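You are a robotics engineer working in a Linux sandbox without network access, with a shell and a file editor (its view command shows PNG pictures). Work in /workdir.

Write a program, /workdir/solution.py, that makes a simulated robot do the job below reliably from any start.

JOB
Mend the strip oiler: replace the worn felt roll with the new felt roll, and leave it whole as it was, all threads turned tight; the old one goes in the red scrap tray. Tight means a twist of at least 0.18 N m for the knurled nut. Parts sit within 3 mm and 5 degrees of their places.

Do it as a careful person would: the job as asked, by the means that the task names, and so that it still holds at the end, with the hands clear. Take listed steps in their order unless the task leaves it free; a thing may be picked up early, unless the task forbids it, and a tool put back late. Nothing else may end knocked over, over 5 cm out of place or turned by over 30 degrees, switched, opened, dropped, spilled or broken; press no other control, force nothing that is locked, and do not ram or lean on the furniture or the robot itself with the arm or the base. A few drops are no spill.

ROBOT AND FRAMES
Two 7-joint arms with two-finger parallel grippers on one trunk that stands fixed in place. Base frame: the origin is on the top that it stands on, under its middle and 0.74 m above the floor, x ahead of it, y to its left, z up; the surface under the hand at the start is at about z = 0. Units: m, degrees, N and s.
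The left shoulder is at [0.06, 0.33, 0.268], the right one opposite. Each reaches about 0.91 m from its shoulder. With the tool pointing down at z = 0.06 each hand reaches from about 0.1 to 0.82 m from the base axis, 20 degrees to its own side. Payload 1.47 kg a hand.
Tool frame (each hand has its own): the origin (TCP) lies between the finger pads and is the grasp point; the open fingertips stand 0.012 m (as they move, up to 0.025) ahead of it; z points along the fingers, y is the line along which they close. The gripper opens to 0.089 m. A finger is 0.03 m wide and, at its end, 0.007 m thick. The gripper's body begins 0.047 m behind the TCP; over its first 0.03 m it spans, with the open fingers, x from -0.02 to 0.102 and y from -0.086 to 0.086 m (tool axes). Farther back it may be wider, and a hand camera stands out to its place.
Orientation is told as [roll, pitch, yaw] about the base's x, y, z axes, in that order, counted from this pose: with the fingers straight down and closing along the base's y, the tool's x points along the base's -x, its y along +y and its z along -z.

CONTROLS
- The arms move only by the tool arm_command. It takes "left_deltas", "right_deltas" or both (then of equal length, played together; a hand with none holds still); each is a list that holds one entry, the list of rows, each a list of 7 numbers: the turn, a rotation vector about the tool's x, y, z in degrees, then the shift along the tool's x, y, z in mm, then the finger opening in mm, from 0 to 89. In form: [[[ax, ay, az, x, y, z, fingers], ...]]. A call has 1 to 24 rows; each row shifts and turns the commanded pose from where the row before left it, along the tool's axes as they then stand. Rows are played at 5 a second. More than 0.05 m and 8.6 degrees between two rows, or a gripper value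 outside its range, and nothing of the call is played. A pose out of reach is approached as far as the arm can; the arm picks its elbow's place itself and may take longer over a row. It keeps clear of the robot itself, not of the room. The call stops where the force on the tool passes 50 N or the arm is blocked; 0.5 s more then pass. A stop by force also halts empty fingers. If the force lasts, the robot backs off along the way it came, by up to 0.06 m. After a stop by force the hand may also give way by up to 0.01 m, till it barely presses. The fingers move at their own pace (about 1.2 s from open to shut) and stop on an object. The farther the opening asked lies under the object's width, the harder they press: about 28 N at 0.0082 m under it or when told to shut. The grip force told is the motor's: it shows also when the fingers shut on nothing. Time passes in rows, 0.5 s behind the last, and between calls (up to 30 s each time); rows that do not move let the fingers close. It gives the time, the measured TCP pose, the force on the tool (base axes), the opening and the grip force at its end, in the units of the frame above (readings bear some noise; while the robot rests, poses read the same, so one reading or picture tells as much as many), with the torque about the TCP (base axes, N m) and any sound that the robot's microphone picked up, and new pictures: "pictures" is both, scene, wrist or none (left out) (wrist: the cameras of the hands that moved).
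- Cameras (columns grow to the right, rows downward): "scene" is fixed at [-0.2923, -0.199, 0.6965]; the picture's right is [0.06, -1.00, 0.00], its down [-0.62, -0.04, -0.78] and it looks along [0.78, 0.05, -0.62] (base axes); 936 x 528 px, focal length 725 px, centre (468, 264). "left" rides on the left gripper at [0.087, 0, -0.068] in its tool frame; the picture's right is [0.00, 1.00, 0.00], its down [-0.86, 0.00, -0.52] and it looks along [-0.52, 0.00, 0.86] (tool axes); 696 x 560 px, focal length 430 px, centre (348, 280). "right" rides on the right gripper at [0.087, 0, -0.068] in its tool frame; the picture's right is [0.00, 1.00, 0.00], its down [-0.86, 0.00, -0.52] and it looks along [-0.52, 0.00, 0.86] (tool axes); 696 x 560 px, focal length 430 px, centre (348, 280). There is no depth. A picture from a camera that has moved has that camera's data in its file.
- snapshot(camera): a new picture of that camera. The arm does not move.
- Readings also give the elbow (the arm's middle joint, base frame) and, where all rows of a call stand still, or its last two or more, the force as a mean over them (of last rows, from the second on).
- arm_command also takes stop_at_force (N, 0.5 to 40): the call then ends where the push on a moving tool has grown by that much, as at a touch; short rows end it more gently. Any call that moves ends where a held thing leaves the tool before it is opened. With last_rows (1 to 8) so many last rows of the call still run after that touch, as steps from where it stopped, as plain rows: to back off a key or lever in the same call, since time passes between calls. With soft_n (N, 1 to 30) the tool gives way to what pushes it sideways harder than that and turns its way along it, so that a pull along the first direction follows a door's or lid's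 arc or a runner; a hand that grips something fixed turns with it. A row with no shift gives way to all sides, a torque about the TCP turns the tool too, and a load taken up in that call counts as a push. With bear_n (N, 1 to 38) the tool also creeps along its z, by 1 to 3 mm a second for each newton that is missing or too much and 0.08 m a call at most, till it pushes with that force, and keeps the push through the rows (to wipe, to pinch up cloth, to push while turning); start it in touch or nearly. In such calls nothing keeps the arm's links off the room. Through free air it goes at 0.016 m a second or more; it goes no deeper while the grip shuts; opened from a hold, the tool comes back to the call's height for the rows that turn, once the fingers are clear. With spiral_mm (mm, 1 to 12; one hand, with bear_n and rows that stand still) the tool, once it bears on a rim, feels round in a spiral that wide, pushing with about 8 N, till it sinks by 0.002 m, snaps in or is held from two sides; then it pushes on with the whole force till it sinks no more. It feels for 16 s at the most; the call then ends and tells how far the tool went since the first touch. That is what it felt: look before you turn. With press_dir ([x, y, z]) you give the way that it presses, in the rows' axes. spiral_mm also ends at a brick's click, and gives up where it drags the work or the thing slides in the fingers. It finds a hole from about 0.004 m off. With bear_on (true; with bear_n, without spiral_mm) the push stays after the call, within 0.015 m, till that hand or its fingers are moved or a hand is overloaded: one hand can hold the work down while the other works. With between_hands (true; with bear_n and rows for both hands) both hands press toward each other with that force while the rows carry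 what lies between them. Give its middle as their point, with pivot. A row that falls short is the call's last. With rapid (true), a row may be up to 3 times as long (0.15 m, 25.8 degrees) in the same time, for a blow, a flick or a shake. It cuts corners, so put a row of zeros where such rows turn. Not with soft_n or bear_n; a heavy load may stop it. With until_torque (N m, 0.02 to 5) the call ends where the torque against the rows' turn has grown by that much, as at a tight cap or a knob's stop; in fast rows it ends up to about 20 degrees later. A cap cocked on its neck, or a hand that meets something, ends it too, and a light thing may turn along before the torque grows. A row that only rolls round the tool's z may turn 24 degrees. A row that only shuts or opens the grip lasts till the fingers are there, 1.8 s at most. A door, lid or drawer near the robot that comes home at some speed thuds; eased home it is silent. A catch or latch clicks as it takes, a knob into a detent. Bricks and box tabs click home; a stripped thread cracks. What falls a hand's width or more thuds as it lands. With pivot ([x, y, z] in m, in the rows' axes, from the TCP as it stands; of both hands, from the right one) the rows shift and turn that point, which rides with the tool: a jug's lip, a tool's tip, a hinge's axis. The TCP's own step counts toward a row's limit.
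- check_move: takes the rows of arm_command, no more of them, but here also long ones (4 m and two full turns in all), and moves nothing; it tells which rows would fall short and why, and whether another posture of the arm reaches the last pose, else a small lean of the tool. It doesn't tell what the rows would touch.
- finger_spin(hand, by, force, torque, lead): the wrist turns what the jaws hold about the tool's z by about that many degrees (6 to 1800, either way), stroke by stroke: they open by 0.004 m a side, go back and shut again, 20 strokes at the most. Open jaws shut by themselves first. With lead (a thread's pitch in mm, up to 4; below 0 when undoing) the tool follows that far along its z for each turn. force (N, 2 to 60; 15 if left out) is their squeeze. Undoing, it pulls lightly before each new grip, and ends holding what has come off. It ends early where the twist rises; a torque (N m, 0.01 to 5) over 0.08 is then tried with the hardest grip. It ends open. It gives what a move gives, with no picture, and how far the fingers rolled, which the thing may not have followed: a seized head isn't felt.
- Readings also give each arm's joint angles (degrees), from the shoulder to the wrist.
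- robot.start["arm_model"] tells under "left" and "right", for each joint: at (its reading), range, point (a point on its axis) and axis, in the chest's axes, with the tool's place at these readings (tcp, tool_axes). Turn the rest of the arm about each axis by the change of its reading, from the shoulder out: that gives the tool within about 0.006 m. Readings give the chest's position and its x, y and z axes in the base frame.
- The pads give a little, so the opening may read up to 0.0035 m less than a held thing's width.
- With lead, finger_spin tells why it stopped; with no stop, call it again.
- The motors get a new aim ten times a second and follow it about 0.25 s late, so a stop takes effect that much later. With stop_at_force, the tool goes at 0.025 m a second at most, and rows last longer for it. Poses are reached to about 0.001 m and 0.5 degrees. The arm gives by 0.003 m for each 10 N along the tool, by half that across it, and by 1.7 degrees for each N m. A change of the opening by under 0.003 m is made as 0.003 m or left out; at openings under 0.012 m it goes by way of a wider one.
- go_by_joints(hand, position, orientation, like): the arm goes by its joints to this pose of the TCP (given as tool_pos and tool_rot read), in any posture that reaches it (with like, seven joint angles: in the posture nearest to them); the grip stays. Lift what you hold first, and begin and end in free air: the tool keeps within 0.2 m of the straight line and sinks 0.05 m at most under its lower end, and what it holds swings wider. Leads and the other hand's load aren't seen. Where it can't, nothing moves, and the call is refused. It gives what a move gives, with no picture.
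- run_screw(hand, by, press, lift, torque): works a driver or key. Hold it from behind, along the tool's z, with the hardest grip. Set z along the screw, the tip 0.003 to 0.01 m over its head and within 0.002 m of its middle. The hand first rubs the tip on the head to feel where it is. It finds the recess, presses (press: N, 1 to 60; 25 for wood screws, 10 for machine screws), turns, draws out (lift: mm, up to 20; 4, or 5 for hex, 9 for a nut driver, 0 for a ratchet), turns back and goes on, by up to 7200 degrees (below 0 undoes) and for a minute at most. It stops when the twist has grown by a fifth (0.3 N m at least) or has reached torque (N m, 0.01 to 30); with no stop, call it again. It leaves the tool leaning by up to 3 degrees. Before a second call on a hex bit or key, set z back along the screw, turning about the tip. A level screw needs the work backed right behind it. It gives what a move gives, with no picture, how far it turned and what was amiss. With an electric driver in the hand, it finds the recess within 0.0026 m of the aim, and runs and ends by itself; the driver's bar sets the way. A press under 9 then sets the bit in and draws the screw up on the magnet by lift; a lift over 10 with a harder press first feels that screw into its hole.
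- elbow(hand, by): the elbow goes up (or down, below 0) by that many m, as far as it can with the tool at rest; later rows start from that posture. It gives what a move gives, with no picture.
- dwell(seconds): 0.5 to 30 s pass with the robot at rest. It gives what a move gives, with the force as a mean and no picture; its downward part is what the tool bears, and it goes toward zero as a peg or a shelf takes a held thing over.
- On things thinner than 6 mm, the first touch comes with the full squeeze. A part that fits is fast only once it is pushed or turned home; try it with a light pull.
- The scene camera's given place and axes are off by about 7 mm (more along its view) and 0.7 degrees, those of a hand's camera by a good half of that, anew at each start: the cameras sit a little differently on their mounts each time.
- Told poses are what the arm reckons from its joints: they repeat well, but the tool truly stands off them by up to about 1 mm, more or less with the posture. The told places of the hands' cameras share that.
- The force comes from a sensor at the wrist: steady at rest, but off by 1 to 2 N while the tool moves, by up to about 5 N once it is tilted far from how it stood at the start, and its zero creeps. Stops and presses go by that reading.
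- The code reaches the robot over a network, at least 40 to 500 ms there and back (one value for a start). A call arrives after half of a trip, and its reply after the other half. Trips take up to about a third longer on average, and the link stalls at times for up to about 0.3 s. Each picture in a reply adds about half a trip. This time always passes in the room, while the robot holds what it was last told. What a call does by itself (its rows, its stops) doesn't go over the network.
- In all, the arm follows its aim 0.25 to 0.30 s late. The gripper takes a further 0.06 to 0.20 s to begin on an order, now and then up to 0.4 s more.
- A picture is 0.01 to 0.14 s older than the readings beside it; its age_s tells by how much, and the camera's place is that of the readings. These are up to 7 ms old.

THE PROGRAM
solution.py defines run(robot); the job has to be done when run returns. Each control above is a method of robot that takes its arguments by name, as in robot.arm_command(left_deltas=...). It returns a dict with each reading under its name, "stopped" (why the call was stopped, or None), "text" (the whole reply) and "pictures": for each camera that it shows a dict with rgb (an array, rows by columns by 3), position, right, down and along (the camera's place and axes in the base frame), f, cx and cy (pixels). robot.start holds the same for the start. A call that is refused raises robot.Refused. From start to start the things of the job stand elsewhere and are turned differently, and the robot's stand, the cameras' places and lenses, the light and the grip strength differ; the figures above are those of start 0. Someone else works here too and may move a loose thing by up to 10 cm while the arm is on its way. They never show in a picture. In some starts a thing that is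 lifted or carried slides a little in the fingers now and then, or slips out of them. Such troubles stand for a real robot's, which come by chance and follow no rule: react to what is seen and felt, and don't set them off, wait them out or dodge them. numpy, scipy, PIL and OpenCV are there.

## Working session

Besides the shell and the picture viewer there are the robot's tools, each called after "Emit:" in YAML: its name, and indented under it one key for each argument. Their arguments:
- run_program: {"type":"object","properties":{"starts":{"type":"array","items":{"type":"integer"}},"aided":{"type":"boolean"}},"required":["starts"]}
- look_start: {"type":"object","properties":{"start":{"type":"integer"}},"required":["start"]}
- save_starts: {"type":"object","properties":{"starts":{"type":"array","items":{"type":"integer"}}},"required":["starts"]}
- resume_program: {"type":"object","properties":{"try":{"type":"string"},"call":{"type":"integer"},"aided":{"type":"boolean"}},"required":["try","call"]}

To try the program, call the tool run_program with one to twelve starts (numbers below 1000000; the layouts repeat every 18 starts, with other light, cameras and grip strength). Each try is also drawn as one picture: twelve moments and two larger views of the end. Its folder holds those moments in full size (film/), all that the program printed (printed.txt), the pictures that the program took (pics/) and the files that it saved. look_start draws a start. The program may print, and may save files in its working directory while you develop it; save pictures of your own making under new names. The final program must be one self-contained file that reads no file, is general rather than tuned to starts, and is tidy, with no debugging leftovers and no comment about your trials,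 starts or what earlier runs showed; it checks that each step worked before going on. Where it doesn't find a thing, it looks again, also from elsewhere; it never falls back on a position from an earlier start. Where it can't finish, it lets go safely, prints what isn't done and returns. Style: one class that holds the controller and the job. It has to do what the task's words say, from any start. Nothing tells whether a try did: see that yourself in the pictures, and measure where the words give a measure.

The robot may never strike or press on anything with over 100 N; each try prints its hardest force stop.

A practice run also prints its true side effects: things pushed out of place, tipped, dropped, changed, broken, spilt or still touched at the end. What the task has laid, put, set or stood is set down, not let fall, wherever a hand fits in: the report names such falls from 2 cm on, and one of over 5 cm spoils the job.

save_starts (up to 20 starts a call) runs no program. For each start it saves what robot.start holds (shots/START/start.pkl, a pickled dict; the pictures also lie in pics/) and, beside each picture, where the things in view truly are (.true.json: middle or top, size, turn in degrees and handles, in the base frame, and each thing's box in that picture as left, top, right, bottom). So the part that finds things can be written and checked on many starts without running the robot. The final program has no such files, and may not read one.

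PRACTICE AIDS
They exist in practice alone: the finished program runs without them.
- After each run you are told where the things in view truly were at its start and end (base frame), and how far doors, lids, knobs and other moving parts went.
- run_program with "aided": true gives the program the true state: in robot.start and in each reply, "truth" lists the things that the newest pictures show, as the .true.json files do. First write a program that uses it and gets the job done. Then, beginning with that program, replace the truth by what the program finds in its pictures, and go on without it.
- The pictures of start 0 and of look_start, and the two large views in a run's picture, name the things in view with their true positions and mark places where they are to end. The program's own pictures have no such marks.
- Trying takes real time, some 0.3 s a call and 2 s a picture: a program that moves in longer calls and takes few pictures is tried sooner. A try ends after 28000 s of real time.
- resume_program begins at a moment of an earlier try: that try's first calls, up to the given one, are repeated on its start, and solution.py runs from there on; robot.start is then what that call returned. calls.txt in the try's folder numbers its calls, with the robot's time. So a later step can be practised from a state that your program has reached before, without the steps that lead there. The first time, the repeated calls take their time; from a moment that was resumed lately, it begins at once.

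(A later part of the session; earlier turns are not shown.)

```bash
cd /workdir; ls; ls dev dev/src; wc -l dev/src/*; cat dev/build.sh; cat dev/src/p1_geometry.py
```

```text
__pycache__
dev
pics
runs
shots
solution.py
start0
view
dev:
base.py
build.sh
cal0.npy
collect.py
core.py
devlib.py
devrun.py
exp.py
mont.py
mont2.py
o1.txt
o2.txt
off.py
src
st.py
t1.py
t10.py
t11.py
t12.py
t13.py
t14.py
t2.py
t3.py
t4.py
t5.py
t6.py
t7.py
t8.py
t9.py
tile.py
util.py

dev/src:
p1_geometry.py
p2_vision.py
p3_motion.py
p3b_parts.py
p4_ctrl.py
p5_job.py
  315 dev/src/p1_geometry.py
  238 dev/src/p2_vision.py
   71 dev/src/p3_motion.py
   69 dev/src/p3b_parts.py
  339 dev/src/p4_ctrl.py
  210 dev/src/p5_job.py
 1242 total
cd /workdir/dev
cat src/p1_geometry.py src/p2_vision.py src/p3_motion.py src/p3b_parts.py src/p4_ctrl.py src/p5_job.py > core.py
cat core.py devlib.py ${1:-devrun.py} > ../solution.py
python -m py_compile ../solution.py
"""Mend the strip oiler: change its felt roll and close it up again.

Every thing of the job is modelled as a few blocks and rods. The same models serve to find the
things in the hand cameras' pictures and to keep the hands clear of them.
"""
from collections import namedtuple
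from functools import lru_cache
from itertools import product

import cv2
import numpy as np
from scipy.optimize import least_squares
from scipy.spatial.transform import Rotation

MM = 1e-3
UP = np.array([0.0, 0.0, 1.0])


# ---------------------------------------------------------------------------------------------
# Poses (4 x 4 matrices; metres and degrees)
# ---------------------------------------------------------------------------------------------

def frame(at=(0, 0, 0), yaw=0.0, pitch=0.0, roll=0.0):
    pose = np.eye(4)
    pose[:3, :3] = Rotation.from_euler("xyz", [roll, pitch, yaw], degrees=True).as_matrix()
    pose[:3, 3] = at
    return pose


def nudge(shift, rotvec):
    pose = np.eye(4)
    pose[:3, :3] = cv2.Rodrigues(np.array(rotvec, float))[0]
    pose[:3, 3] = shift
    return pose


def turned(pose, axis, degrees):
    """The pose turned about an axis (in base axes) through its own origin."""
    result = pose.copy()
    result[:3, :3] = cv2.Rodrigues(np.radians(degrees) * unit(np.array(axis, float)))[0] @ pose[:3, :3]
    return result


def inverse(pose):
    back = np.eye(4)
    back[:3, :3] = pose[:3, :3].T
    back[:3, 3] = -pose[:3, :3].T @ pose[:3, 3]
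    return back


def apply(pose, points):
    return np.asarray(points) @ pose[:3, :3].T + pose[:3, 3]


def shifted(pose, by):
    moved = pose.copy()
    moved[:3, 3] += by
    return moved


def unit(vectors):
    return vectors / np.maximum(np.linalg.norm(vectors, axis=-1, keepdims=True), 1e-12)


def angle(a, b):
    return float(np.degrees(np.arccos(np.clip(np.dot(unit(a), unit(b)), -1, 1))))


def distance(a, b):
    return float(np.linalg.norm(a[:3, 3] - b[:3, 3]))


def turn_between(a, b):
    return float(np.degrees(Rotation.from_matrix(a[:3, :3].T @ b[:3, :3]).magnitude()))


def yaw_of(pose):
    return float(np.degrees(np.arctan2(pose[1, 0], pose[0, 0])))


DOWN = np.diag([-1.0, 1.0, -1.0, 1.0])


def hanging(at, yaw):
    """Tool pose with the fingers straight down and the camera looking toward yaw."""
    return frame(at, yaw) @ DOWN


# ---------------------------------------------------------------------------------------------
# Shapes (given in mm)
# ---------------------------------------------------------------------------------------------

Solid = namedtuple("Solid", "paint round pose half")


def block(paint, x, y, z):
    low, high = np.sort(np.array([x, y, z], float), axis=1).T * MM
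    return Solid(paint, False, frame((low + high) / 2), (high - low) / 2)


def rod(paint, radius, span, at=(0, 0), lying=False):
    """A cylinder along z through (x, y) = at, or lying along x through (y, z) = at."""
    middle = sum(span) / 2
    centre = (middle, *at) if lying else (*at, middle)
    half = np.array([radius, radius, abs(span[1] - span[0]) / 2]) * MM
    return Solid(paint, True, frame(np.array(centre) * MM, pitch=90 if lying else 0), half)


def placed(shape, pose):
    return [solid._replace(pose=pose @ solid.pose) for solid in shape]


def roll_shape(felt):
    return [rod(felt, 18, (-27, 27), lying=True), rod(felt, 15.7, (-30, 30), lying=True),
            *[rod("warm", 11.8, (30 * a, 31.8 * a), lying=True) for a in (-1, 1)],
            rod("steel", 4.8, (-42, 42), lying=True)]


# The oiler's own axes: x along the bridge toward the stud, z up from the bench.
OILER = [block("green", (-90, 90), (-50, 50), (0, 12)),
         block("white", (-40, 40), (-46, -30), (12, 12.4)),
         rod("trim", 18, (-29.5, 29.5), (0, 33), lying=True),
         rod("steel", 4, (90, 108), (-50, 0)),
         rod("steel", 4, (90, 114), (50, 0)),
         *[rod("steel", 6, (12, 18), (78 * a, 38 * b)) for a in (-1, 1) for b in (-1, 1)],
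         *[block("green", (33 * a, 60 * a), (-22, 22), (12, 64)) for a in (-1, 1)],
         *[block("green", (43.5 * a, 60 * a), (-22, 22), (64, 90)) for a in (-1, 1)],
         *[block("green", (33 * a, 43.5 * a), (5.3 * b, 22 * b), (64, 90))
           for a in (-1, 1) for b in (-1, 1)]]
BRIDGE = [block("warm", (-62, 62), (-20, 20), (-5, 5)), rod("warm", 14, (5, 43))]
NUT = [rod("warm", 12.8, (-3, 8)), rod("trim", 9, (-8, -3))]
TRAY = [block("red", (-75, 75), (-55, 55), (0, 4)),
        *[block("red", (70 * a, 75 * a), (-55, 55), (0, 30)) for a in (-1, 1)],
        *[block("red", (-75, 75), (50 * a, 55 * a), (0, 30)) for a in (-1, 1)]]
REST = [block("brown", (-55, 55), (-30, 30), (0, 6)),
        *[block("brown", (32 * a, 44 * a), (-16, 16), (6, 34)) for a in (-1, 1)]]
LEAFLET = [*placed([block("paper", (-210, 210), (0, 3), (0, 305))], frame((0, -0.0965, 0), roll=-30)),
           block("paper", (-210, 210), (-94, 96), (0, 3)),
           *placed([block("trim", (-125, 125), (3, 90), (60, 200))], frame((0, -0.0965, 0), roll=-30))]
TRUNK = [rod("robot", 58, (0, 120)), rod("robot", 28, (120, 900), (-20, 0)),
         block("robot", (-120, 50), (-35, 35), (50, 120)),
         *[rod("robot", 65, (0, 330), (60, 330 * a)) for a in (-1, 1)]]

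SEATS = {"bridge": frame((0, 0, 0.095)), "nut": frame((0.05, 0, 0.108)),
         "new roll": frame((0, 0, 0.069)), "worn roll": frame((0, 0, 0.069))}
SHAPES = {"oiler": OILER, "bridge": BRIDGE, "nut": NUT, "tray": TRAY, "rest": REST,
          "leaflet": LEAFLET, "new roll": roll_shape("white"), "worn roll": roll_shape("dark"),
          "whole oiler": OILER + placed(BRIDGE, SEATS["bridge"]) + placed(NUT, SEATS["nut"])}


def gap_to(solids, points):
    """Signed distance from each point to the nearest of the solids."""
    gap = np.full(points.shape[:-1], np.inf)
    for solid in solids:
        local = np.abs(apply(inverse(solid.pose), points))
        if solid.round:
            local = np.stack([np.hypot(local[..., 0], local[..., 1]), local[..., 2]], -1)
        beyond = local - (solid.half[1:] if solid.round else solid.half)
        gap = np.minimum(gap, np.linalg.norm(np.maximum(beyond, 0), axis=-1)
                         + np.minimum(beyond.max(-1), 0))
    return gap


def ray_entry(solid, eye, points):
    """How far along each ray from eye (0) to a point (1) it enters the solid; inf for a miss."""
    back = inverse(solid.pose)
    start = apply(back, eye)
    way = apply(back, points) - start
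    way = np.where(np.abs(way) < 1e-12, 1e-12, way)
    a, b = (-solid.half - start) / way, (solid.half - start) / way
    near, far = np.minimum(a, b).max(1), np.maximum(a, b).min(1)
    if solid.round:
        square = (way[:, :2] ** 2).sum(1)
        middle = -(way[:, :2] @ start[:2]) / square
        spread = middle ** 2 - (start[:2] @ start[:2] - solid.half[0] ** 2) / square
        near = np.where(spread > 0, np.maximum(near, middle - np.sqrt(np.abs(spread))), np.inf)
        far = np.minimum(far, middle + np.sqrt(np.abs(spread)))
    return np.where((near < far) & (far > 0), near, np.inf)


def in_sight(solids, eye, points, slack=0.0):
    """Which points none of the solids hides from eye; slack is a share of the ray's length."""
    seen = np.ones(len(points), bool)
    for solid in solids:
        seen &= ray_entry(solid, eye, points) > 1 - slack
    return seen


def outline(solid, eye, spacing):
    """Points on the solid's outline as seen from eye, and the outline's direction at each."""
    x, y, z = local = apply(inverse(solid.pose), eye)
    half = solid.half
    points, ways = [np.zeros((0, 3))], [np.zeros((0, 3))]

    def add_line(through, axis):
        count = int(2 * half[axis] / spacing)
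        way = np.eye(3)[axis]
        places = (np.arange(count) - (count - 1) / 2) * spacing
        points.append(through + places[:, None] * way)
        ways.append(np.tile(way, (count, 1)))

    if solid.round:
        radius = half[0]
        bearings = np.linspace(0, 2 * np.pi, max(12, int(2 * np.pi * radius / spacing)), endpoint=False)
        ring = np.stack([np.cos(bearings), np.sin(bearings), 0 * bearings], 1)
        for end in (-1, 1):
            rim = ring[(ring @ local > radius) != (end * z > half[2])]
            points.append(rim * radius + end * half[2] * UP)
            ways.append(np.cross(UP, rim))
        if np.hypot(x, y) > radius:
            for side in (-1, 1):
                bearing = np.arctan2(y, x) + side * np.arccos(radius / np.hypot(x, y))
                add_line(radius * np.array([np.cos(bearing), np.sin(bearing), 0]), 2)
    else:
        for axis, sign_a, sign_b in product(range(3), (-1, 1), (-1, 1)):
            a, b = (axis + 1) % 3, (axis + 2) % 3
            if (sign_a * local[a] > half[a]) != (sign_b * local[b] > half[b]):
                corner = np.zeros(3)
                corner[[a, b]] = sign_a * half[a], sign_b * half[b]
                add_line(corner, axis)
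    return apply(solid.pose, np.vstack(points)), np.vstack(ways) @ solid.pose[:3, :3].T


def skin(solids, spacing):
    """Points spread over the solids' surfaces, with their outward normals."""
    points, normals = [], []
    for solid in solids:
        ticks = [np.linspace(-1, 1, max(2, int(np.ceil(2 * half / spacing)) + 1)) for half in solid.half]
        cube = np.array(list(product(*ticks)))
        cube = cube[np.abs(cube).max(1) > 0.999]
        normal = np.where(np.abs(cube) > 0.999, cube, 0)
        if solid.round:
            cube[:, :2] = unit(cube[:, :2]) * np.abs(cube[:, :2]).max(1, keepdims=True)
            normal[:, :2] = cube[:, :2] * np.any(normal[:, :2], axis=1, keepdims=True)
        points.append(apply(solid.pose, cube * solid.half))
        normals.append(unit(normal) @ solid.pose[:3, :3].T)
    return np.vstack(points), np.vstack(normals)


# ---------------------------------------------------------------------------------------------
# The robot's own shape and reach
# ---------------------------------------------------------------------------------------------

SHOULDERS = {"left": np.array([0.06, 0.33, 0.268]), "right": np.array([0.06, -0.33, 0.268])}
UPPER_ARM, FOREARM, WRIST_BACK, WRIST_ASIDE = 0.298, 0.351, 0.247, 0.076
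CAMERA_AT, CAMERA_ALONG = np.array([0.087, 0, -0.068]), np.array([-0.5175, 0, 0.8557])


def fingertip(opening):
    """How far the fingertips stand ahead of the TCP at this opening (both in mm)."""
    return float(np.sqrt(55 ** 2 - (opening / 2 - 9) ** 2)) - 30


def hand_shape(opening):
    """The fingers, gripper body and camera in the tool's frame at this opening (mm)."""
    tip, pad = fingertip(opening), opening / 2
    shape = [block("robot", (-22, 22), (-52, 52), (-47, -80)),
             block("robot", (-32, 32), (-50, 50), (-80, -150)),
             block("robot", (-56, -30), (-20, 20), (-80, -126)),
             block("robot", (30, 116), (-17, 17), (-72, -104)),
             block("robot", (76, 104), (-17, 17), (-54, -72)),
             rod("robot", 42, (-150, -290))]
    knuckle = 72 + (opening - 46) / 3
    for side in (-1, 1):
        def span(inner, outer):
            return side * inner, side * outer
        shape += [block("robot", (-16, 16), span(pad, pad + 7.5), (tip, tip - 40)),
                  block("robot", (-8, 8), span(pad, pad + 15), (tip - 11, tip - 40)),
                  block("robot", (-16, 16), span(pad + 1, pad + 21), (tip - 40, tip - 62)),
                  block("robot", (-8, 8), span(pad + 1, pad + 37), (tip - 54, tip - 70)),
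                  block("robot", (-8, 8), span(50, knuckle), (tip - 66, tip - 90))]
    return shape


def arm_posture(hand, tool):
    """Wrist and elbow places with the elbow up, and the wrist's distance from the shoulder."""
    shoulder, along = SHOULDERS[hand], tool[:3, 2]
    wrist = tool[:3, 3] - WRIST_BACK * along
    outward = (wrist - shoulder) * [1, 1, 0]
    wrist = wrist - WRIST_ASIDE * unit(outward - (outward @ along) * along)
    span = float(np.linalg.norm(wrist - shoulder))
    toward = (wrist - shoulder) / span
    ahead = (span ** 2 + UPPER_ARM ** 2 - FOREARM ** 2) / (2 * span)
    rise = np.sqrt(max(UPPER_ARM ** 2 - ahead ** 2, 0))
    aloft = unit(np.cross(toward, np.cross(UP, outward)))
    return wrist, shoulder + ahead * toward + rise * aloft, span


def bearing_of(hand, point):
    x, y, _ = point - SHOULDERS[hand]
    return float(np.degrees(np.arctan2(y, x)))


def heading_and_lean(tool):
    """Split a tool's orientation into its yaw and its lean (a rotation vector after the yaw)."""
    x, y, z, w = Rotation.from_matrix((tool @ DOWN)[:3, :3]).as_quat()
    yaw = float(np.degrees(2 * np.arctan2(z, w)))
    return yaw, Rotation.from_matrix((frame(yaw=-yaw) @ tool @ DOWN)[:3, :3]).as_rotvec()


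def wrist_turn(hand, tool):
    """The tool's yaw counted from the arm's bearing; the last joint ends near 0 and 360."""
    return (heading_and_lean(tool)[0] - bearing_of(hand, tool[:3, 3])) % 360


def reach_ease(hand, tool):
    """1 where the arm reaches this pose with room to spare, 0 at its limits, below 0 beyond."""
    span = arm_posture(hand, tool)[2]
    return min(1.0, (span - 0.15) / 0.06, (0.625 - span) / 0.10)


def ease_of(hand, tool):
    """Like reach_ease, with the last joint's range counted too."""
    turn = wrist_turn(hand, tool)
    return min(reach_ease(hand, tool), (min(turn, 360 - turn) - 12) / 40)
```

```bash
cd /workdir; cat dev/src/p2_vision.py dev/src/p3_motion.py dev/src/p3b_parts.py
```

```text
# ---------------------------------------------------------------------------------------------
# Pictures
# ---------------------------------------------------------------------------------------------

# told: the camera's pose as the robot gives it; pose: the same, corrected for its mount.
View = namedtuple("View", "hand told pose focal centre colour paints robot")
Fit = namedtuple("Fit", "pose support count")
NO_FIT = Fit(None, 0.0, 0)
OUTLINED = ("warm", "red", "brown", "white", "paper", "green", "dark")

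# How far a fit may shift (m) and turn (degrees) a thing along and about x, y and z.
STANDING = (0.02, 0.02, 0, 0, 0, 15)
FREE = (0.02, 0.02, 0.02, 15, 15, 15)
SHIFTING = (0.02, 0.02, 0, 0, 0, 0)
FIXED = (0, 0, 0, 0, 0, 0)


def ramp(values, zero, one):
    return np.clip((values - zero) / (one - zero), 0, 1)


def bench_colour(rgb):
    """The commonest grey-green of the picture, which serves as its white balance."""
    pixels = cv2.resize(rgb, None, fx=1 / 8, fy=1 / 8, interpolation=cv2.INTER_AREA).reshape(-1, 3) + 1.0
    pixels = pixels[(pixels[:, 1] > 30) & (pixels[:, 1] < 185)]
    red, green, blue = np.log(pixels).T
    tint, warmth = green - (red + blue) / 2, red - blue
    counts, tints, warmths = np.histogram2d(tint, warmth, (30, 40), ((0.01, 0.31), (-0.3, 0.5)))
    counts = cv2.GaussianBlur(counts, (0, 0), 1.2)
    # Paper under a green cast is told from the bench by the still greener bench beside it.
    merit = counts[:16] - 3 * counts[9:25]
    i, j = np.unravel_index(merit.argmax(), merit.shape)
    near = (np.abs(tint - tints[i] - 0.005) < 0.025) & (np.abs(warmth - warmths[j] - 0.01) < 0.06)
    return np.median(pixels[near], axis=0) if near.sum() > 20 else np.array([86.0, 90.0, 79.0])


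def paints_of(colour):
    """For each kind of surface, how much each pixel looks like it (0 to 1)."""
    red, light, blue = np.moveaxis(np.log(cv2.GaussianBlur(colour, (0, 0), 0.9) + 0.03), -1, 0)
    red, blue = red - light, blue - light
    plain = ramp(red, 0.04, 0.08) * ramp(red, 0.30, 0.22) * ramp(blue, -0.20, -0.11)
    white = np.maximum(plain * ramp(light, -0.35, -0.05), ramp(light, 0.5, 0.65) * ramp(blue, -0.2, -0.11))
    return {"warm": ramp(blue, -0.32, -0.50) * ramp(red, 0.0, 0.08) * ramp(red + blue, 0.45, 0.2),
            "red": ramp(red, 0.50, 0.72) * ramp(red + blue, 0.25, 0.5),
            "brown": ramp(red, 0.18, 0.26) * ramp(red, 0.55, 0.45) * ramp(blue, -0.1, -0.18)
            * ramp(blue, -0.58, -0.44),
            "white": white,
            "paper": cv2.morphologyEx(cv2.blur(white, (5, 5)), cv2.MORPH_CLOSE, np.ones((61, 61), np.uint8)),
            "dark": plain * ramp(light, 0.0, -0.25),
            "green": ramp(red, -0.08, -0.17),
            "bench": ramp(np.hypot(red, blue), 0.10, 0.06) * ramp(light, -1.1, -0.8) * ramp(light, 0.65, 0.5)}


def make_view(hand, picture, mount, robot):
    told = np.eye(4)
    axes = np.column_stack([picture[axis] for axis in ("right", "down", "along")])
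    told[:3, :3] = Rotation.from_matrix(axes).as_matrix()
    told[:3, 3] = picture["position"]
    colour = (picture["rgb"] / bench_colour(picture["rgb"])).astype(np.float32)
    return View(hand, told, told @ mount, picture["f"], np.array([picture["cx"], picture["cy"]]) - 0.5,
                colour, paints_of(colour), robot)


def project(view, points):
    local = apply(inverse(view.pose), points)
    return view.centre + view.focal * local[..., :2] / np.maximum(local[..., 2:], 1e-3)


def pixel_rays(view, pixels):
    """A point on each pixel's line of sight, at unit depth."""
    return apply(view.pose, np.column_stack([(pixels - view.centre) / view.focal, np.ones(len(pixels))]))


def sample(image, pixels):
    pixels = np.clip(pixels, -100, 3000).astype(np.float32)
    return cv2.remap(image, pixels[..., 0], pixels[..., 1], cv2.INTER_LINEAR)


def uncovered(view, solids):
    """The part of the picture (1) that neither the robot nor the solids cover."""
    mask = np.ones(view.colour.shape[:2], np.uint8)
    for solid in [*view.robot, *solids]:
        points = skin([solid], max(solid.half.max() / 3, 0.01))[0]
        points = points[apply(inverse(view.pose), points)[:, 2] > 0.02]
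        if len(points) > 2:
            cv2.fillConvexPoly(mask, cv2.convexHull(project(view, points).round().astype(np.int32)), 0)
    return cv2.erode(mask, np.ones((5, 5), np.uint8)).astype(np.float32)


def grid(area, cell):
    xs, ys = (np.arange(low, high, cell) for low, high in area)
    return np.stack([*np.meshgrid(xs, ys), np.zeros((len(ys), len(xs)))], -1)


def paint_at(views, masks, paint, points):
    """What each view shows of a paint at the points; nan where it doesn't show them."""
    layers = []
    for view, mask in zip(views, masks):
        pixels = project(view, points)
        layers.append(np.where(sample(mask, pixels) > 0.9, sample(view.paints[paint], pixels), np.nan))
    return np.ma.masked_invalid(layers)


def likely_poses(shape, rest, cuts, views, masks, area, cell, count):
    """Poses, best first, at which the shape's level cuts (paint, height) agree with the views.

    The shape lies as in the pose rest, and is shifted over the bench and turned about the vertical.
    """
    solids = placed(shape, rest)
    cells = grid(area, cell)
    size = max(np.linalg.norm(solid.pose[:2, 3]) + np.linalg.norm(solid.half) for solid in solids)
    rim = max(2 * cell, 0.15 * size)
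    radius = int((size + 2 * rim) / cell) + 1
    patch = grid([(-radius * cell, (radius + 0.5) * cell)] * 2, cell)
    maps, kernels = [], []
    for paint, height in cuts:
        shown = paint_at(views, masks, paint, cells + height * UP)
        agreed = (shown.mean(0) + shown.min(0)) / 2 * (1 - 0.6 / np.maximum(shown.count(0), 1))
        maps.append(agreed.filled(0).astype(np.float32))
        gap = gap_to([solid for solid in solids if solid.paint == paint], patch + height * UP)
        inside = (gap < cell / 2).astype(np.uint8)
        away = cv2.distanceTransform(1 - inside, cv2.DIST_L2, 3) * cell
        around = (away > rim) & (away < 2 * rim)
        kernels.append((inside / max(inside.sum(), 1) - 0.7 * around / max(around.sum(), 1)).astype(np.float32))
    yaws = np.arange(0, 360, 10)
    scores = np.ones((len(yaws), *cells.shape[:2]), np.float32)
    for score, yaw in zip(scores, yaws):
        turn = cv2.getRotationMatrix2D((radius, radius), -float(yaw), 1)
        for shown, kernel in zip(maps, kernels):
            match = cv2.filter2D(shown, -1, cv2.warpAffine(kernel, turn, kernel.shape),
                                 borderType=cv2.BORDER_CONSTANT)
            score *= np.maximum(match, 0.01) ** (1 / len(cuts))
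    found = []
    for _ in range(count):
        k, i, j = np.unravel_index(scores.argmax(), scores.shape)
        if scores[k, i, j] < 0.08:
            break
        found.append((float(scores[k, i, j]), frame(cells[i, j], yaws[k]) @ rest))
        alike = np.abs((yaws - yaws[k] + 180) % 360 - 180) < 25
        near = np.linalg.norm(cells - cells[i, j], axis=-1) < 0.4 * size
        scores[alike[:, None, None] & near] = -1
    return found


def outline_matches(view, shape, pose, others, reach):
    """Pair points of the thing's outline with the edges within reach pixels of them.

    Gives the points (in the thing's axes), the edges' pixels and normals, and how many points
    should be in sight.
    """
    eye, solids = view.pose[:3, 3], placed(shape, pose)
    spacing = max(5 * np.linalg.norm(pose[:3, 3] - eye) / view.focal, 0.0015)
    parts = [(index, *outline(solid, eye, spacing)) for index, solid in enumerate(solids)
             if solid.paint in OUTLINED]
    owner = np.concatenate([np.full(len(points), index) for index, points, _ in parts])
    points, ways = (np.vstack([part[k] for part in parts]) for k in (1, 2))
    outward = unit(np.cross(points - eye, ways))
    centres = np.array([solid.pose[:3, 3] for solid in solids])[owner]
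    outward *= np.sign(((points - centres) * outward).sum(1))[:, None]
    pixels = project(view, points)
    normals = unit(project(view, points + MM * outward) - pixels)
    size = np.array(view.colour.shape[1::-1])
    keep = np.all((pixels > 8) & (pixels < size - 8), axis=1) & (apply(inverse(view.pose), points)[:, 2] > 0.03)
    owner, points, pixels, normals = owner[keep], points[keep], pixels[keep], normals[keep]
    if len(points):
        # An edge shows only where the thing's paint lies inside it and something else behind it.
        scene = [*solids, *others, *view.robot]
        paints = np.array([solid.paint for solid in scene])
        depth = apply(inverse(view.pose), points)[:, 2]
        inner, outer = (np.array([ray_entry(solid, eye, rays) for solid in scene])
                        for rays in (pixel_rays(view, pixels + side * 3 * normals) for side in (-1, 1)))
        behind = np.isinf(outer.min(0)) | ((paints[outer.argmin(0)] != paints[owner])
                                           & (outer.min(0) > depth - 0.006))
        keep = (inner.argmin(0) == owner) & np.isfinite(inner.min(0)) & behind
        owner, points, pixels, normals = owner[keep], points[keep], pixels[keep], normals[keep]
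    if not len(points):
        return points, pixels, normals, 0

    steps = np.arange(-reach - 4, reach + 4.01, 0.5)
    lines = pixels[:, None] + steps[:, None] * normals[:, None]
    likeness = np.zeros(lines.shape[:2], np.float32)
    for paint in set(paints[owner]):
        likeness[paints[owner] == paint] = sample(view.paints[paint], lines[paints[owner] == paint])
    likeness = cv2.blur(likeness, (3, 1))
    drop = likeness[:, 3:-13] - likeness[:, 13:-3]
    aside = 0.8 * normals[:, None, ::-1] * [1, -1]
    colours = sum(sample(view.colour, lines + side * aside) for side in (-1, 0, 1))
    slope = np.linalg.norm(colours[:, 10:-6] - colours[:, 6:-10], axis=-1)
    slope /= slope.max(1, keepdims=True) + 1e-6
    best = (drop * (0.5 + 0.5 * slope) * (1 - 0.3 * (steps[8:-8] / reach) ** 2)).argmax(1)
    rows = np.arange(len(best))[:, None]
    window = colours[rows, best[:, None] + np.arange(3, 14)]
    change = window[:, -1] - window[:, 0]
    weight = np.maximum((np.diff(window, axis=1) * change[:, None]).sum(-1), 0) ** 2
    offset = steps[best + 8] + (weight * np.arange(-2.25, 2.3, 0.5)).sum(1) / (weight.sum(1) + 1e-9)
    found = drop[rows[:, 0], best] > 0.3
    return (apply(inverse(pose), points[found]), (pixels + offset[:, None] * normals)[found],
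            normals[found], len(points))


def fit(shape, pose, views, others, freedom=STANDING, reaches=(14, 7, 3), axes=np.eye(3), with_mount=False):
    """Move the thing until its outline lies on the pictures' edges.

    The freedom counts along the given axes. With with_mount, the mount of the camera that took the views is fitted too and given as well.
    """
    scale = np.array([*freedom[:3], *np.radians(freedom[3:]), *[0.005] * 3, *[0.01] * 3])
    loose = scale * np.repeat([1, with_mount], 6) > 0
    guess, first_mount = np.zeros(loose.sum()), inverse(views[0].told) @ views[0].pose

    def unpack(values):
        full = np.zeros(12)
        full[loose] = values * scale[loose]
        mount = first_mount @ nudge(full[6:9], full[9:])
        moved = [view._replace(pose=view.told @ mount) for view in views] if with_mount else views
        own = pose[:3, :3].T @ axes
        return pose @ nudge(own @ full[:3], own @ full[3:6]), moved, mount

    def misses(values):
        thing, moved, _ = unpack(values)
        return np.concatenate([((project(view, apply(thing, points)) - pixels) * normals).sum(1)
                               for view, (points, pixels, normals, _) in zip(moved, matches)])

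    def costs(values, usual):
        miss = misses(values) / usual
        return np.concatenate([usual * np.sign(miss) * np.sqrt(np.log1p(miss ** 2)), values])

    for reach in reaches:
        thing, moved, _ = unpack(guess)
        matches = [outline_matches(view, shape, thing, others, reach) for view in moved]
        if sum(len(match[0]) for match in matches) < 8:
            return (NO_FIT, first_mount) if with_mount else NO_FIT
        guess = least_squares(costs, guess, args=(reach / 5,), max_nfev=12).x
    thing, _, mount = unpack(guess)
    count = sum(match[3] for match in matches)
    result = Fit(thing, float((np.abs(misses(guess)) < reaches[-1] / 2).sum() / count), count)
    return (result, mount) if with_mount else result


# ---------------------------------------------------------------------------------------------
# Paths
# ---------------------------------------------------------------------------------------------

ROW_TURN = 7.0


def part_way(start, goal, share):
    spin = Rotation.from_matrix(start[:3, :3].T @ goal[:3, :3]).as_rotvec()
    return shifted(start @ nudge((0, 0, 0), share * spin), share * (goal[:3, 3] - start[:3, 3]))


def line(start, goal, stride):
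    """Poses from start (left out) straight to goal, turning the short way round."""
    count = int(max(1, np.ceil(distance(start, goal) / stride), np.ceil(turn_between(start, goal) / ROW_TURN)))
    return [part_way(start, goal, share) for share in np.arange(1, count + 1) / count]


def sweep(hand, start, start_turn, goal, bow, stride):
    """Poses from start (left out) to goal that keep the last joint off its ends.

    With bow 0 the way is straight; with bow 1 it goes round the shoulder.
    """
    shoulder, ends = SHOULDERS[hand] * [1, 1, 0], []
    for pose, turn in ((start, start_turn), (goal, wrist_turn(hand, goal))):
        at, bearing = pose[:3, 3], bearing_of(hand, pose[:3, 3])
        ends.append(np.array([*at, np.hypot(*(at - shoulder)[:2]), bearing, bearing + turn,
                              *heading_and_lean(pose)[1]]))
    change = np.abs(ends[1] - ends[0])
    length = np.linalg.norm([change[2], change[3], max(ends[0][3], ends[1][3]) * np.radians(change[4])])
    count = int(max(1, np.ceil(length / stride),
                    np.ceil(np.hypot(change[5], np.degrees(np.linalg.norm(change[6:]))) / ROW_TURN)))
    poses = []
    for share in np.arange(1, count + 1) / count:
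        x, y, z, radius, bearing, yaw, *lean = ends[0] + share * (ends[1] - ends[0])
        round_about = shoulder + apply(frame(yaw=bearing), [radius, 0, z])
        at = (1 - bow) * np.array([x, y, z]) + bow * round_about
        poses.append(frame(at, yaw) @ nudge((0, 0, 0), lean) @ DOWN)
    return poses


def arm_points(hand, tool, elbow=None):
    """Points along the middle of the forearm and, with the elbow given, of the upper arm too."""
    wrist, raised_elbow, _ = arm_posture(hand, tool)
    if elbow is None:
        return np.linspace(wrist, raised_elbow, 7)
    return np.vstack([np.linspace(wrist, elbow, 5), np.linspace(elbow, SHOULDERS[hand], 4)[1:]])


@lru_cache(maxsize=None)
def hand_points(opening):
    """Points on the hand, and the room that each needs for the hand between them to stay clear."""
    points, room = [], []
    for solid in hand_shape(opening):
        spacing = float(np.clip(1.2 * solid.half.min(), 0.006, 0.022))
        points.append(skin([solid], spacing)[0])
        room.append(np.full(len(points[-1]), 0.5 * (spacing - 0.006)))
    return np.vstack(points), np.concatenate(room)


def least_gap(solids, points, room, enough):
    """The least gap (up to enough) between the solids and points that need the given room."""
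    least = enough
    for solid in solids:
        reach = np.abs(solid.pose[:3, :3]) @ solid.half + enough + room.max()
        near = np.all(np.abs(points - solid.pose[:3, 3]) < reach, axis=1)
        if near.any():
            least = min(least, float((gap_to([solid], points[near]) - room[near]).min()))
    return least


# ---------------------------------------------------------------------------------------------
# How things lie and how parts are gripped
# ---------------------------------------------------------------------------------------------

# A way to lie on the bench: the pose, and the level cuts (paint, height) that show it.
Lie = namedtuple("Lie", "pose cuts")
LIES = {
    "leaflet": [Lie(frame(), [("paper", z) for z in (0.002, 0.03, 0.1, 0.2)])],
    "whole oiler": [Lie(frame(), [("warm", 0.098), ("warm", 0.125), ("green", 0.01)])],
    "tray": [Lie(frame(), [("red", 0.003), ("red", 0.02)])],
    "rest": [Lie(frame(), [("brown", 0.004)])],
    "new roll": [Lie(frame((0, 0, 0.018)), [("white", 0.022)])],
    "worn roll": [Lie(frame((0, 0, 0.018)), [("dark", 0.022)])],
    "bridge": [Lie(frame((0, 0, 0.005)), [("warm", 0.008), ("warm", 0.03)])],
    "nut": [Lie(frame((0, 0, 0.008)), [("warm", 0.012)])],
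}

# Each part is gripped across a cylinder. In mm: its width, the places along its axis, how far
# the fingertips reach past that place, and the openings; the first of each is preferred.
Grip = namedtuple("Grip", "axis width places depths openings")
ROLL_GRIP = Grip(0, 36, (0, 8, -8), (10, 7, 4), (52, 44))
GRIPS = {"nut": Grip(2, 26, (2,), (6,), (38,)),
         "bridge": Grip(2, 28, (25,), (14,), (46, 38)),
         "new roll": ROLL_GRIP, "worn roll": ROLL_GRIP}
Grasp = namedtuple("Grasp", "cost tool opening")


def grasps(name, pose):
    """Ways to take the part as it lies, cheapest first."""
    grip = GRIPS[name]
    axis = pose[:3, grip.axis]
    if abs(axis[2]) > 0.7:
        closings = [(0.3 * abs(np.sin(np.radians(spin))), turned(pose, axis, spin)[:3, 1])
                    for spin in range(0, 360, 15)]
        pitches = (0,)
    else:
        level = unit(np.cross(UP, axis))
        closings = [(abs(lean) / 100, side * turned(frame(), axis, lean)[:3, :3] @ level)
                    for side in (-1, 1) for lean in (0, 8, -8, 16, -16, 25, -25)]
        pitches = (0, 10, -10, 20, -20)
    found = []
    for (cost, closing), pitch in product(closings, pitches):
        along = unit(np.cross(closing, np.cross(closing, UP)))
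        tool = np.eye(4)
        tool[:3, :3] = np.column_stack([np.cross(closing, along), closing, along])
        tool = turned(tool, closing, pitch)
        for place, depth, opening in product(grip.places, grip.depths, grip.openings):
            at = pose[:3, 3] + (place * axis - (fingertip(grip.width) - depth) * tool[:3, 2]) * MM
            strain = (abs(pitch) / 80 + abs(place - grip.places[0]) / 70 + (grip.depths[0] - depth) / 25
                      + (grip.openings[0] - opening) / 60)
            found.append(Grasp(cost + strain, shifted(tool, at), opening))
    return sorted(found, key=lambda grasp: grasp.cost)


def squared_up(name, in_tool):
    """A part's pose in the tool, with a round part spun about its axis to hang straight."""
    if name == "bridge":
        return in_tool
    index = GRIPS[name].axis
    axis, straight = in_tool[:3, index], DOWN[:3, index]
    if name != "nut" and axis @ straight < 0:
        axis = -axis
    return shifted(turned(DOWN, np.cross(straight, axis), angle(straight, axis)), in_tool[:3, 3])


def backed(tool, length):
    return tool @ frame((0, 0, -length))
```

```bash
cd /workdir; cat dev/src/p4_ctrl.py
```

```text
# ---------------------------------------------------------------------------------------------
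# The controller and the job
# ---------------------------------------------------------------------------------------------

HANDS = ("right", "left")
OTHER = {"left": "right", "right": "left"}
OUTWARD = {"left": 1, "right": -1}
WIDE_OPEN = 89
HIGH = 0.41
HOVER = 0.045
WORK_AREA = ((0.0, 0.85), (-0.65, 0.6))
STATIONS = ((0.27, 0.2, 0), (0.42, 0.22, -90), (0.5, 0.1, -175))
SPARE_STATIONS = ((0.3, 0.3, 60), (0.52, 0.28, -40), (0.33, 0.08, -130))
TOUCH = 4.0             # N
PITCH = 1.25            # mm a turn, of the stud's thread
TIGHT = 0.18            # N m


class OilerMender:
    """Sees, moves and does the job; steps that go wrong raise RuntimeError and are tried anew."""

    def __init__(self, robot):
        self.robot = robot
        self.now = dict(robot.start)
        self.opening = dict.fromkeys(HANDS, WIDE_OPEN)
        self.aim = {hand: self.tool(hand) for hand in HANDS}    # the commanded poses
        self.mount = dict.fromkeys(HANDS, np.eye(4))
        self.oiler_for = {}     # the oiler's pose as each calibrated hand reckons it
        self.where = {}         # poses of the things that are in no hand
        self.seated = set()     # parts that sit in the oiler
        self.hand = None        # the working hand
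        self.held = None        # name of the part in that hand
        self.in_tool = None     # its pose in the tool's frame
        self.first_seen = None  # the same as the camera showed it when it was gripped
        self.wide_views = []

    # ---- readings and plain moves -----------------------------------------------------------

    def call(self, control, **arguments):
        reply = getattr(self.robot, control)(**arguments)
        self.now.update(reply)
        return reply

    def tool(self, hand):
        roll, pitch, yaw = self.now[f"{hand}_tool_rot"]
        return frame(self.now[f"{hand}_tool_pos"], yaw, pitch, roll) @ DOWN

    def width(self, hand):
        return self.now[f"{hand}_grip_width"] / MM

    def turn_now(self, hand):
        """The wrist's turn, on the same side of the last joint's gap as the joint itself."""
        turn = wrist_turn(hand, self.tool(hand))
        by_joint = 180 + OUTWARD[hand] * self.now[f"{hand}_joint angles"][6]
        return turn + 360 * round((by_joint - turn) / 360)

    def rows(self, hand, poses):
        steps = [inverse(last) @ pose for last, pose in zip([self.aim[hand], *poses], poses)]
        return [[*np.degrees(Rotation.from_matrix(step[:3, :3]).as_rotvec()).tolist(),
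                 *(step[:3, 3] / MM).tolist(), float(self.opening[hand])] for step in steps]

    def play(self, hand, poses, **options):
        """Take the tool through the poses; gives why it was stopped, or None."""
        for first in range(0, len(poses), 24):
            some = poses[first:first + 24]
            reply = self.call("arm_command", **{f"{hand}_deltas": [self.rows(hand, some)]}, **options)
            # Rows count from the commanded pose, which the readings show only with some scatter.
            tool = self.tool(hand)
            astray = reply["stopped"] or distance(tool, some[-1]) > 0.002 or turn_between(tool, some[-1]) > 1.2
            self.aim[hand] = tool if astray else part_way(some[-1], tool, 0.35)
            self.check_hold()
            if reply["stopped"]:
                return reply["stopped"]
        return None

    def use(self, control, hand, **arguments):
        """Call a control that moves the arm in a way of its own."""
        reply = self.call(control, hand=hand, **arguments)
        self.aim[hand] = self.tool(hand)
        return reply

    def check_hold(self):
        if self.held and self.width(self.hand) < GRIPS[self.held].width - 6:
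            name, self.held = self.held, None
            self.where[name] = self.tool(self.hand) @ self.in_tool
            raise RuntimeError(f"the {name} slipped out of the fingers")

    def follow(self, hand, poses, **options):
        """Like play, but the last pose has to be reached."""
        stopped = self.play(hand, poses, **options)
        if distance(self.tool(hand), poses[-1]) > 0.006 or turn_between(self.tool(hand), poses[-1]) > 3:
            raise RuntimeError(f"the {hand} hand fell short ({stopped or 'out of reach'})")

    def slide(self, hand, goal, stride=0.03, **options):
        self.follow(hand, line(self.tool(hand), goal, stride), **options)

    def settle(self, goal):
        """Take out what is left of the working hand's way to goal."""
        for _ in range(3):
            tool = self.tool(self.hand)
            if distance(tool, goal) < 0.0007 and turn_between(tool, goal) < 0.5:
                break
            self.slide(self.hand, goal)

    def feel_toward(self, goal, stride=0.002):
        """Move gently toward goal; tells whether a touch ended the move."""
        return bool(self.play(self.hand, line(self.tool(self.hand), goal, stride), stop_at_force=TOUCH))

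    def fingers(self, hand, opening):
        self.opening[hand] = opening
        self.call("arm_command", **{f"{hand}_deltas": [[[0, 0, 0, 0, 0, 0, float(opening)]]]})

    # ---- keeping clear ----------------------------------------------------------------------

    def things(self, but=()):
        return [solid for name, pose in self.where.items() if name not in but
                for solid in placed(SHAPES[name], pose)]

    def load(self, hand):
        return placed(SHAPES[self.held], self.in_tool) if self.held and hand == self.hand else []

    def arm_solids(self, hand):
        tool, cube = self.tool(hand), block("robot", (-55, 55), (-55, 55), (-55, 55))
        links = arm_points(hand, tool, np.array(self.now[f"{hand}_elbow"]))
        return placed(hand_shape(self.width(hand)), tool) + [cube._replace(pose=frame(at)) for at in links]

    def clearance(self, hand, poses, opening, solids, load=(), enough=0.03):
        """The least gap to the solids that the hand, its forearm and a load in the tool keep."""
        points, room = hand_points(round(opening))
        if load:
            carried = skin(load, 0.008)[0]
            points, room = np.vstack([points, carried]), np.concatenate([room, np.zeros(len(carried))])
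        points = np.vstack([apply(pose, points) for pose in poses])
        room = np.tile(room, len(poses))
        forearm = np.vstack([arm_points(hand, pose) for pose in poses])
        return min(float(points[:, 2].min()) + 0.004,
                   least_gap(solids + TRUNK, points, room, enough),
                   least_gap(solids + TRUNK[:3], forearm, np.full(len(forearm), 0.055), enough))

    def route(self, hand, goal, other_arm=True):
        """The lowest clear way to goal, as legs: up, across and down."""
        start, solids = self.tool(hand), self.things() + (self.arm_solids(OTHER[hand]) if other_arm else [])

        def gap(poses):
            return self.clearance(hand, poses, self.width(hand), solids, self.load(hand))

        needs = (min(0.015, gap([start]) - 0.003), 0.015, min(0.015, gap([goal]) - 0.003))
        least_ease = min(0.0, reach_ease(hand, start) - 0.1, reach_ease(hand, goal) - 0.1)
        floor = max(start[2, 3], goal[2, 3], 0.1)
        for height in [floor, *(z for z in (0.13, 0.16, 0.19, 0.23, 0.28, 0.34, HIGH) if z > floor + 0.01)]:
            over_start, over_goal = (shifted(pose, (height - pose[2, 3]) * UP) for pose in (start, goal))
            for bow in (0, 1):
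                legs = [line(start, over_start, 0.03) if height > start[2, 3] + 0.002 else [],
                        sweep(hand, over_start, self.turn_now(hand), over_goal, bow, 0.03),
                        line(over_goal, goal, 0.03) if height > goal[2, 3] + 0.002 else []]
                if all(reach_ease(hand, pose) > least_ease for leg in legs for pose in leg) and all(
                        gap(leg) >= need for leg, need in zip(legs, needs) if leg):
                    return [leg for leg in legs if leg]
        return None

    def in_reach(self, hand, poses):
        """Ask the robot whether the arm can follow these poses."""
        some = poses[::-max(1, int(np.ceil(len(poses) / 24)))][::-1]
        return "fall short" not in self.call("check_move", **{f"{hand}_deltas": [self.rows(hand, some)]})["text"]

    def travel(self, hand, goal, onward=()):
        """Go to goal if a clear way leads there and the arm can go on from it; tells whether it did."""
        def usable_route():
            legs = self.route(hand, goal)
            return legs if legs and self.in_reach(hand, [*sum(legs, []), *onward]) else None

        legs = usable_route()
        if not legs and self.route(hand, goal, other_arm=False) and self.stand_aside(OTHER[hand], far=True):
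            legs = usable_route()
        for leg in legs or ():
            self.follow(hand, leg)
            if self.now[f"{hand}_elbow"][2] < arm_posture(hand, self.tool(hand))[1][2] - 0.025:
                self.use("elbow", hand, by=0.3)
                self.check_hold()
        return bool(legs)

    def stand_aside(self, hand, far=False):
        """Raise an idle hand and draw it back to its own side; tells whether it moved."""
        bearing = OUTWARD[hand] * (75 if far else 25)
        at = SHOULDERS[hand] * [1, 1, 0] + apply(frame(yaw=bearing), [0.3, 0, HIGH])
        now = self.tool(hand)[:3, 3]
        if np.linalg.norm(now - at) < 0.02 or (now[2] > HIGH - 0.02 and OUTWARD[hand] * bearing_of(hand, now) > 70):
            return False
        legs = self.route(hand, hanging(at, bearing + float(np.clip(self.turn_now(hand), 60, 300))))
        for leg in legs or ():
            self.follow(hand, leg)
        return bool(legs)

    def work_with(self, hand):
        self.stand_aside(OTHER[hand])
        self.hand = hand
        if hand not in self.oiler_for:
            self.calibrate()
        self.reckon_from(self.oiler_for[hand])

    def reckon_from(self, oiler):
        self.where.update({name: oiler @ SEATS[name] for name in self.seated}, oiler=oiler)

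    # ---- looking ----------------------------------------------------------------------------

    def look(self, hand):
        picture = self.call("snapshot", camera=hand)["pictures"][hand]
        self.check_hold()
        near = placed(self.load(hand) + hand_shape(self.width(hand))[6:], self.tool(hand))
        return make_view(hand, picture, self.mount[hand], near + self.arm_solids(OTHER[hand]) + TRUNK)

    def look_past_fingers(self, hand):
        if self.opening[hand] != WIDE_OPEN and not self.load(hand):
            self.fingers(hand, WIDE_OPEN)
        return self.look(hand)

    def look_around(self, target, turns, span, stagger=0.0):
        """Views of target from about span away at about these turns of the working wrist."""
        hand, views, solids = self.hand, [], self.things()
        for turn in sorted(turns, reverse=self.turn_now(hand) > np.mean(turns)):
            stagger = -stagger
            for farther, aside in product((0, 0.04, 0.08, 0.13, 0.2), (0, 20, -20, 40, -40)):
                tool = hanging((0, 0, 0), bearing_of(hand, target) + turn + aside)
                tool[:3, 3] = target - apply(tool, CAMERA_AT + (span + farther) * CAMERA_ALONG + [0, stagger, 0])
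                if (ease_of(hand, tool) > 0.15 and self.clearance(hand, [tool], WIDE_OPEN, solids) > 0.025
                        and self.travel(hand, tool)):
                    views.append(self.look_past_fingers(hand))
                    break
        return views

    def survey(self, stations):
        """Wide views of the bench from high up; stations are (x, y, yaw) as for the left hand."""
        for hand in HANDS:
            self.slide(hand, shifted(self.tool(hand), max(HIGH - self.tool(hand)[2, 3], 0) * UP))
        views = []
        for hand in HANDS:
            self.stand_aside(OTHER[hand])
            for x, y, yaw in stations:
                if self.travel(hand, hanging((x, OUTWARD[hand] * y, HIGH), OUTWARD[hand] * yaw)):
                    views.append(self.look_past_fingers(hand))
        return views

    def search(self, name, views, area=WORK_AREA, least=0.45):
        """The pose at which the thing fits the views best, or None."""
        shape, others = SHAPES[name], self.things(but=[name])
        masks = [uncovered(view, others) for view in views]
        cell = float(np.clip(max(solid.half.max() for solid in shape) / 15, 0.003, 0.01))
        best, best_merit = None, 0.0
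        for lie in LIES[name] if views else ():
            for score, pose in likely_poses(shape, lie.pose, lie.cuts, views, masks, area, cell, 4):
                result = fit(shape, pose, views, others, reaches=(30, 14, 7))
                merit = score * result.support * result.count / (result.count + 60)
                if result.support > least and merit > best_merit:
                    best, best_merit = result.pose, merit
        return best

    def discover(self, name, least):
        """Find a thing in the wide views, taking more of them if need be."""
        pose = self.search(name, self.wide_views, least=least)
        if pose is None and len(self.wide_views) <= 2 * len(STATIONS):
            self.wide_views += self.survey(SPARE_STATIONS)
            if self.hand:
                self.work_with(self.hand)
            pose = self.search(name, self.wide_views, least=least)
        return pose

    def calibrate(self):
        """Fit the working hand's camera mount and the oiler's exact pose to views from all sides."""
        hand, oiler, first = self.hand, self.where["oiler"], not self.oiler_for
        shape = OILER + [solid for name in self.seated - {"worn roll"} for solid in placed(SHAPES[name], SEATS[name])]
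        others = self.things(but=["oiler", *self.seated])
        views = [view for view in self.wide_views if view.hand == hand and first]
        for turns in ((50, 135, 225, 310), (90, 180, 270)):
            views += self.look_around(apply(oiler, [0, 0, 0.08]), turns, 0.22, stagger=0.035)
            # The oiler is nearly the same from both ends, so the first hand tries both ways round.
            fits = [fit(shape, oiler @ frame(yaw=yaw), views, others, STANDING if first else SHIFTING,
                        (30, 16, 8, 4, 3), with_mount=True) for yaw in ((0, 180) if first else (0,)) if views]
            result, mount = max(fits, key=lambda pair: pair[0].support, default=(NO_FIT, None))
            if result.support > 0.65 and result.count > 300:
                self.oiler_for[hand] = result.pose
                self.remount(hand, mount)
                return
        raise RuntimeError(f"the {hand} hand's camera cannot make out the oiler")

    def remount(self, hand, mount):
        self.mount[hand] = mount
        self.wide_views = [view._replace(pose=view.told @ mount) if view.hand == hand else view
                           for view in self.wide_views]

    def find_things(self):
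        self.wide_views = self.survey(STATIONS)
        leaflet = self.discover("leaflet", 0.25)
        if leaflet is not None:
            self.where["leaflet"] = leaflet
        oiler = self.discover("whole oiler", 0.3)
        if oiler is None:
            raise RuntimeError("the oiler is not to be seen")
        self.seated = {"nut", "bridge", "worn roll"}
        self.reckon_from(oiler)
        self.work_with(self.hands_for(apply(oiler, [0, 0, 0.08]))[0])
        far_views = [view for view in self.wide_views if view.hand != self.hand]
        if far_views:
            self.remount(OTHER[self.hand], fit(SHAPES["whole oiler"], self.where["oiler"], far_views, [], FIXED,
                                               (16, 8, 4, 3), with_mount=True)[1])
        if leaflet is not None:
            result = fit(LEAFLET, leaflet, self.wide_views, self.things(but=["leaflet"]), reaches=(14, 7, 5))
            self.where["leaflet"] = leaflet if result.pose is None else result.pose
        for name in ("tray", "rest", "new roll"):
            pose = self.discover(name, 0.45)
            if pose is not None:
                self.where[name] = pose
            elif name != "rest":
                raise RuntimeError(f"the {name} is not to be seen")

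    @staticmethod
    def hands_for(point):
        """Both hands, the one that reaches the point better first."""
        return sorted(HANDS, key=lambda hand: 0.5 * np.linalg.norm(point - SHOULDERS[hand])
                      - ease_of(hand, hanging(point, bearing_of(hand, point) + 180)))

    def locate(self, name):
        """Look closely for a loose thing where it was last known to be, then everywhere."""
        for stations in (STATIONS, SPARE_STATIONS, None):
            at = self.where[name][:3, 3] * [1, 1, 0] + 0.02 * UP
            views = self.look_around(at, (90, 180, 270), 0.26)
            pose = self.search(name, views, [(centre - 0.18, centre + 0.18) for centre in at[:2]])
            if pose is not None:
                freedom = FREE if name.endswith("roll") else STANDING
                result = fit(SHAPES[name], pose, views, self.things(but=[name]), freedom)
                if result.support > 0.5:
                    self.where[name] = result.pose
                    return
            if stations:
                pose = self.search(name, self.survey(stations))
                self.where[name] = self.where[name] if pose is None else pose
                self.work_with(self.hand)
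        raise RuntimeError(f"the {name} is not to be seen")
```

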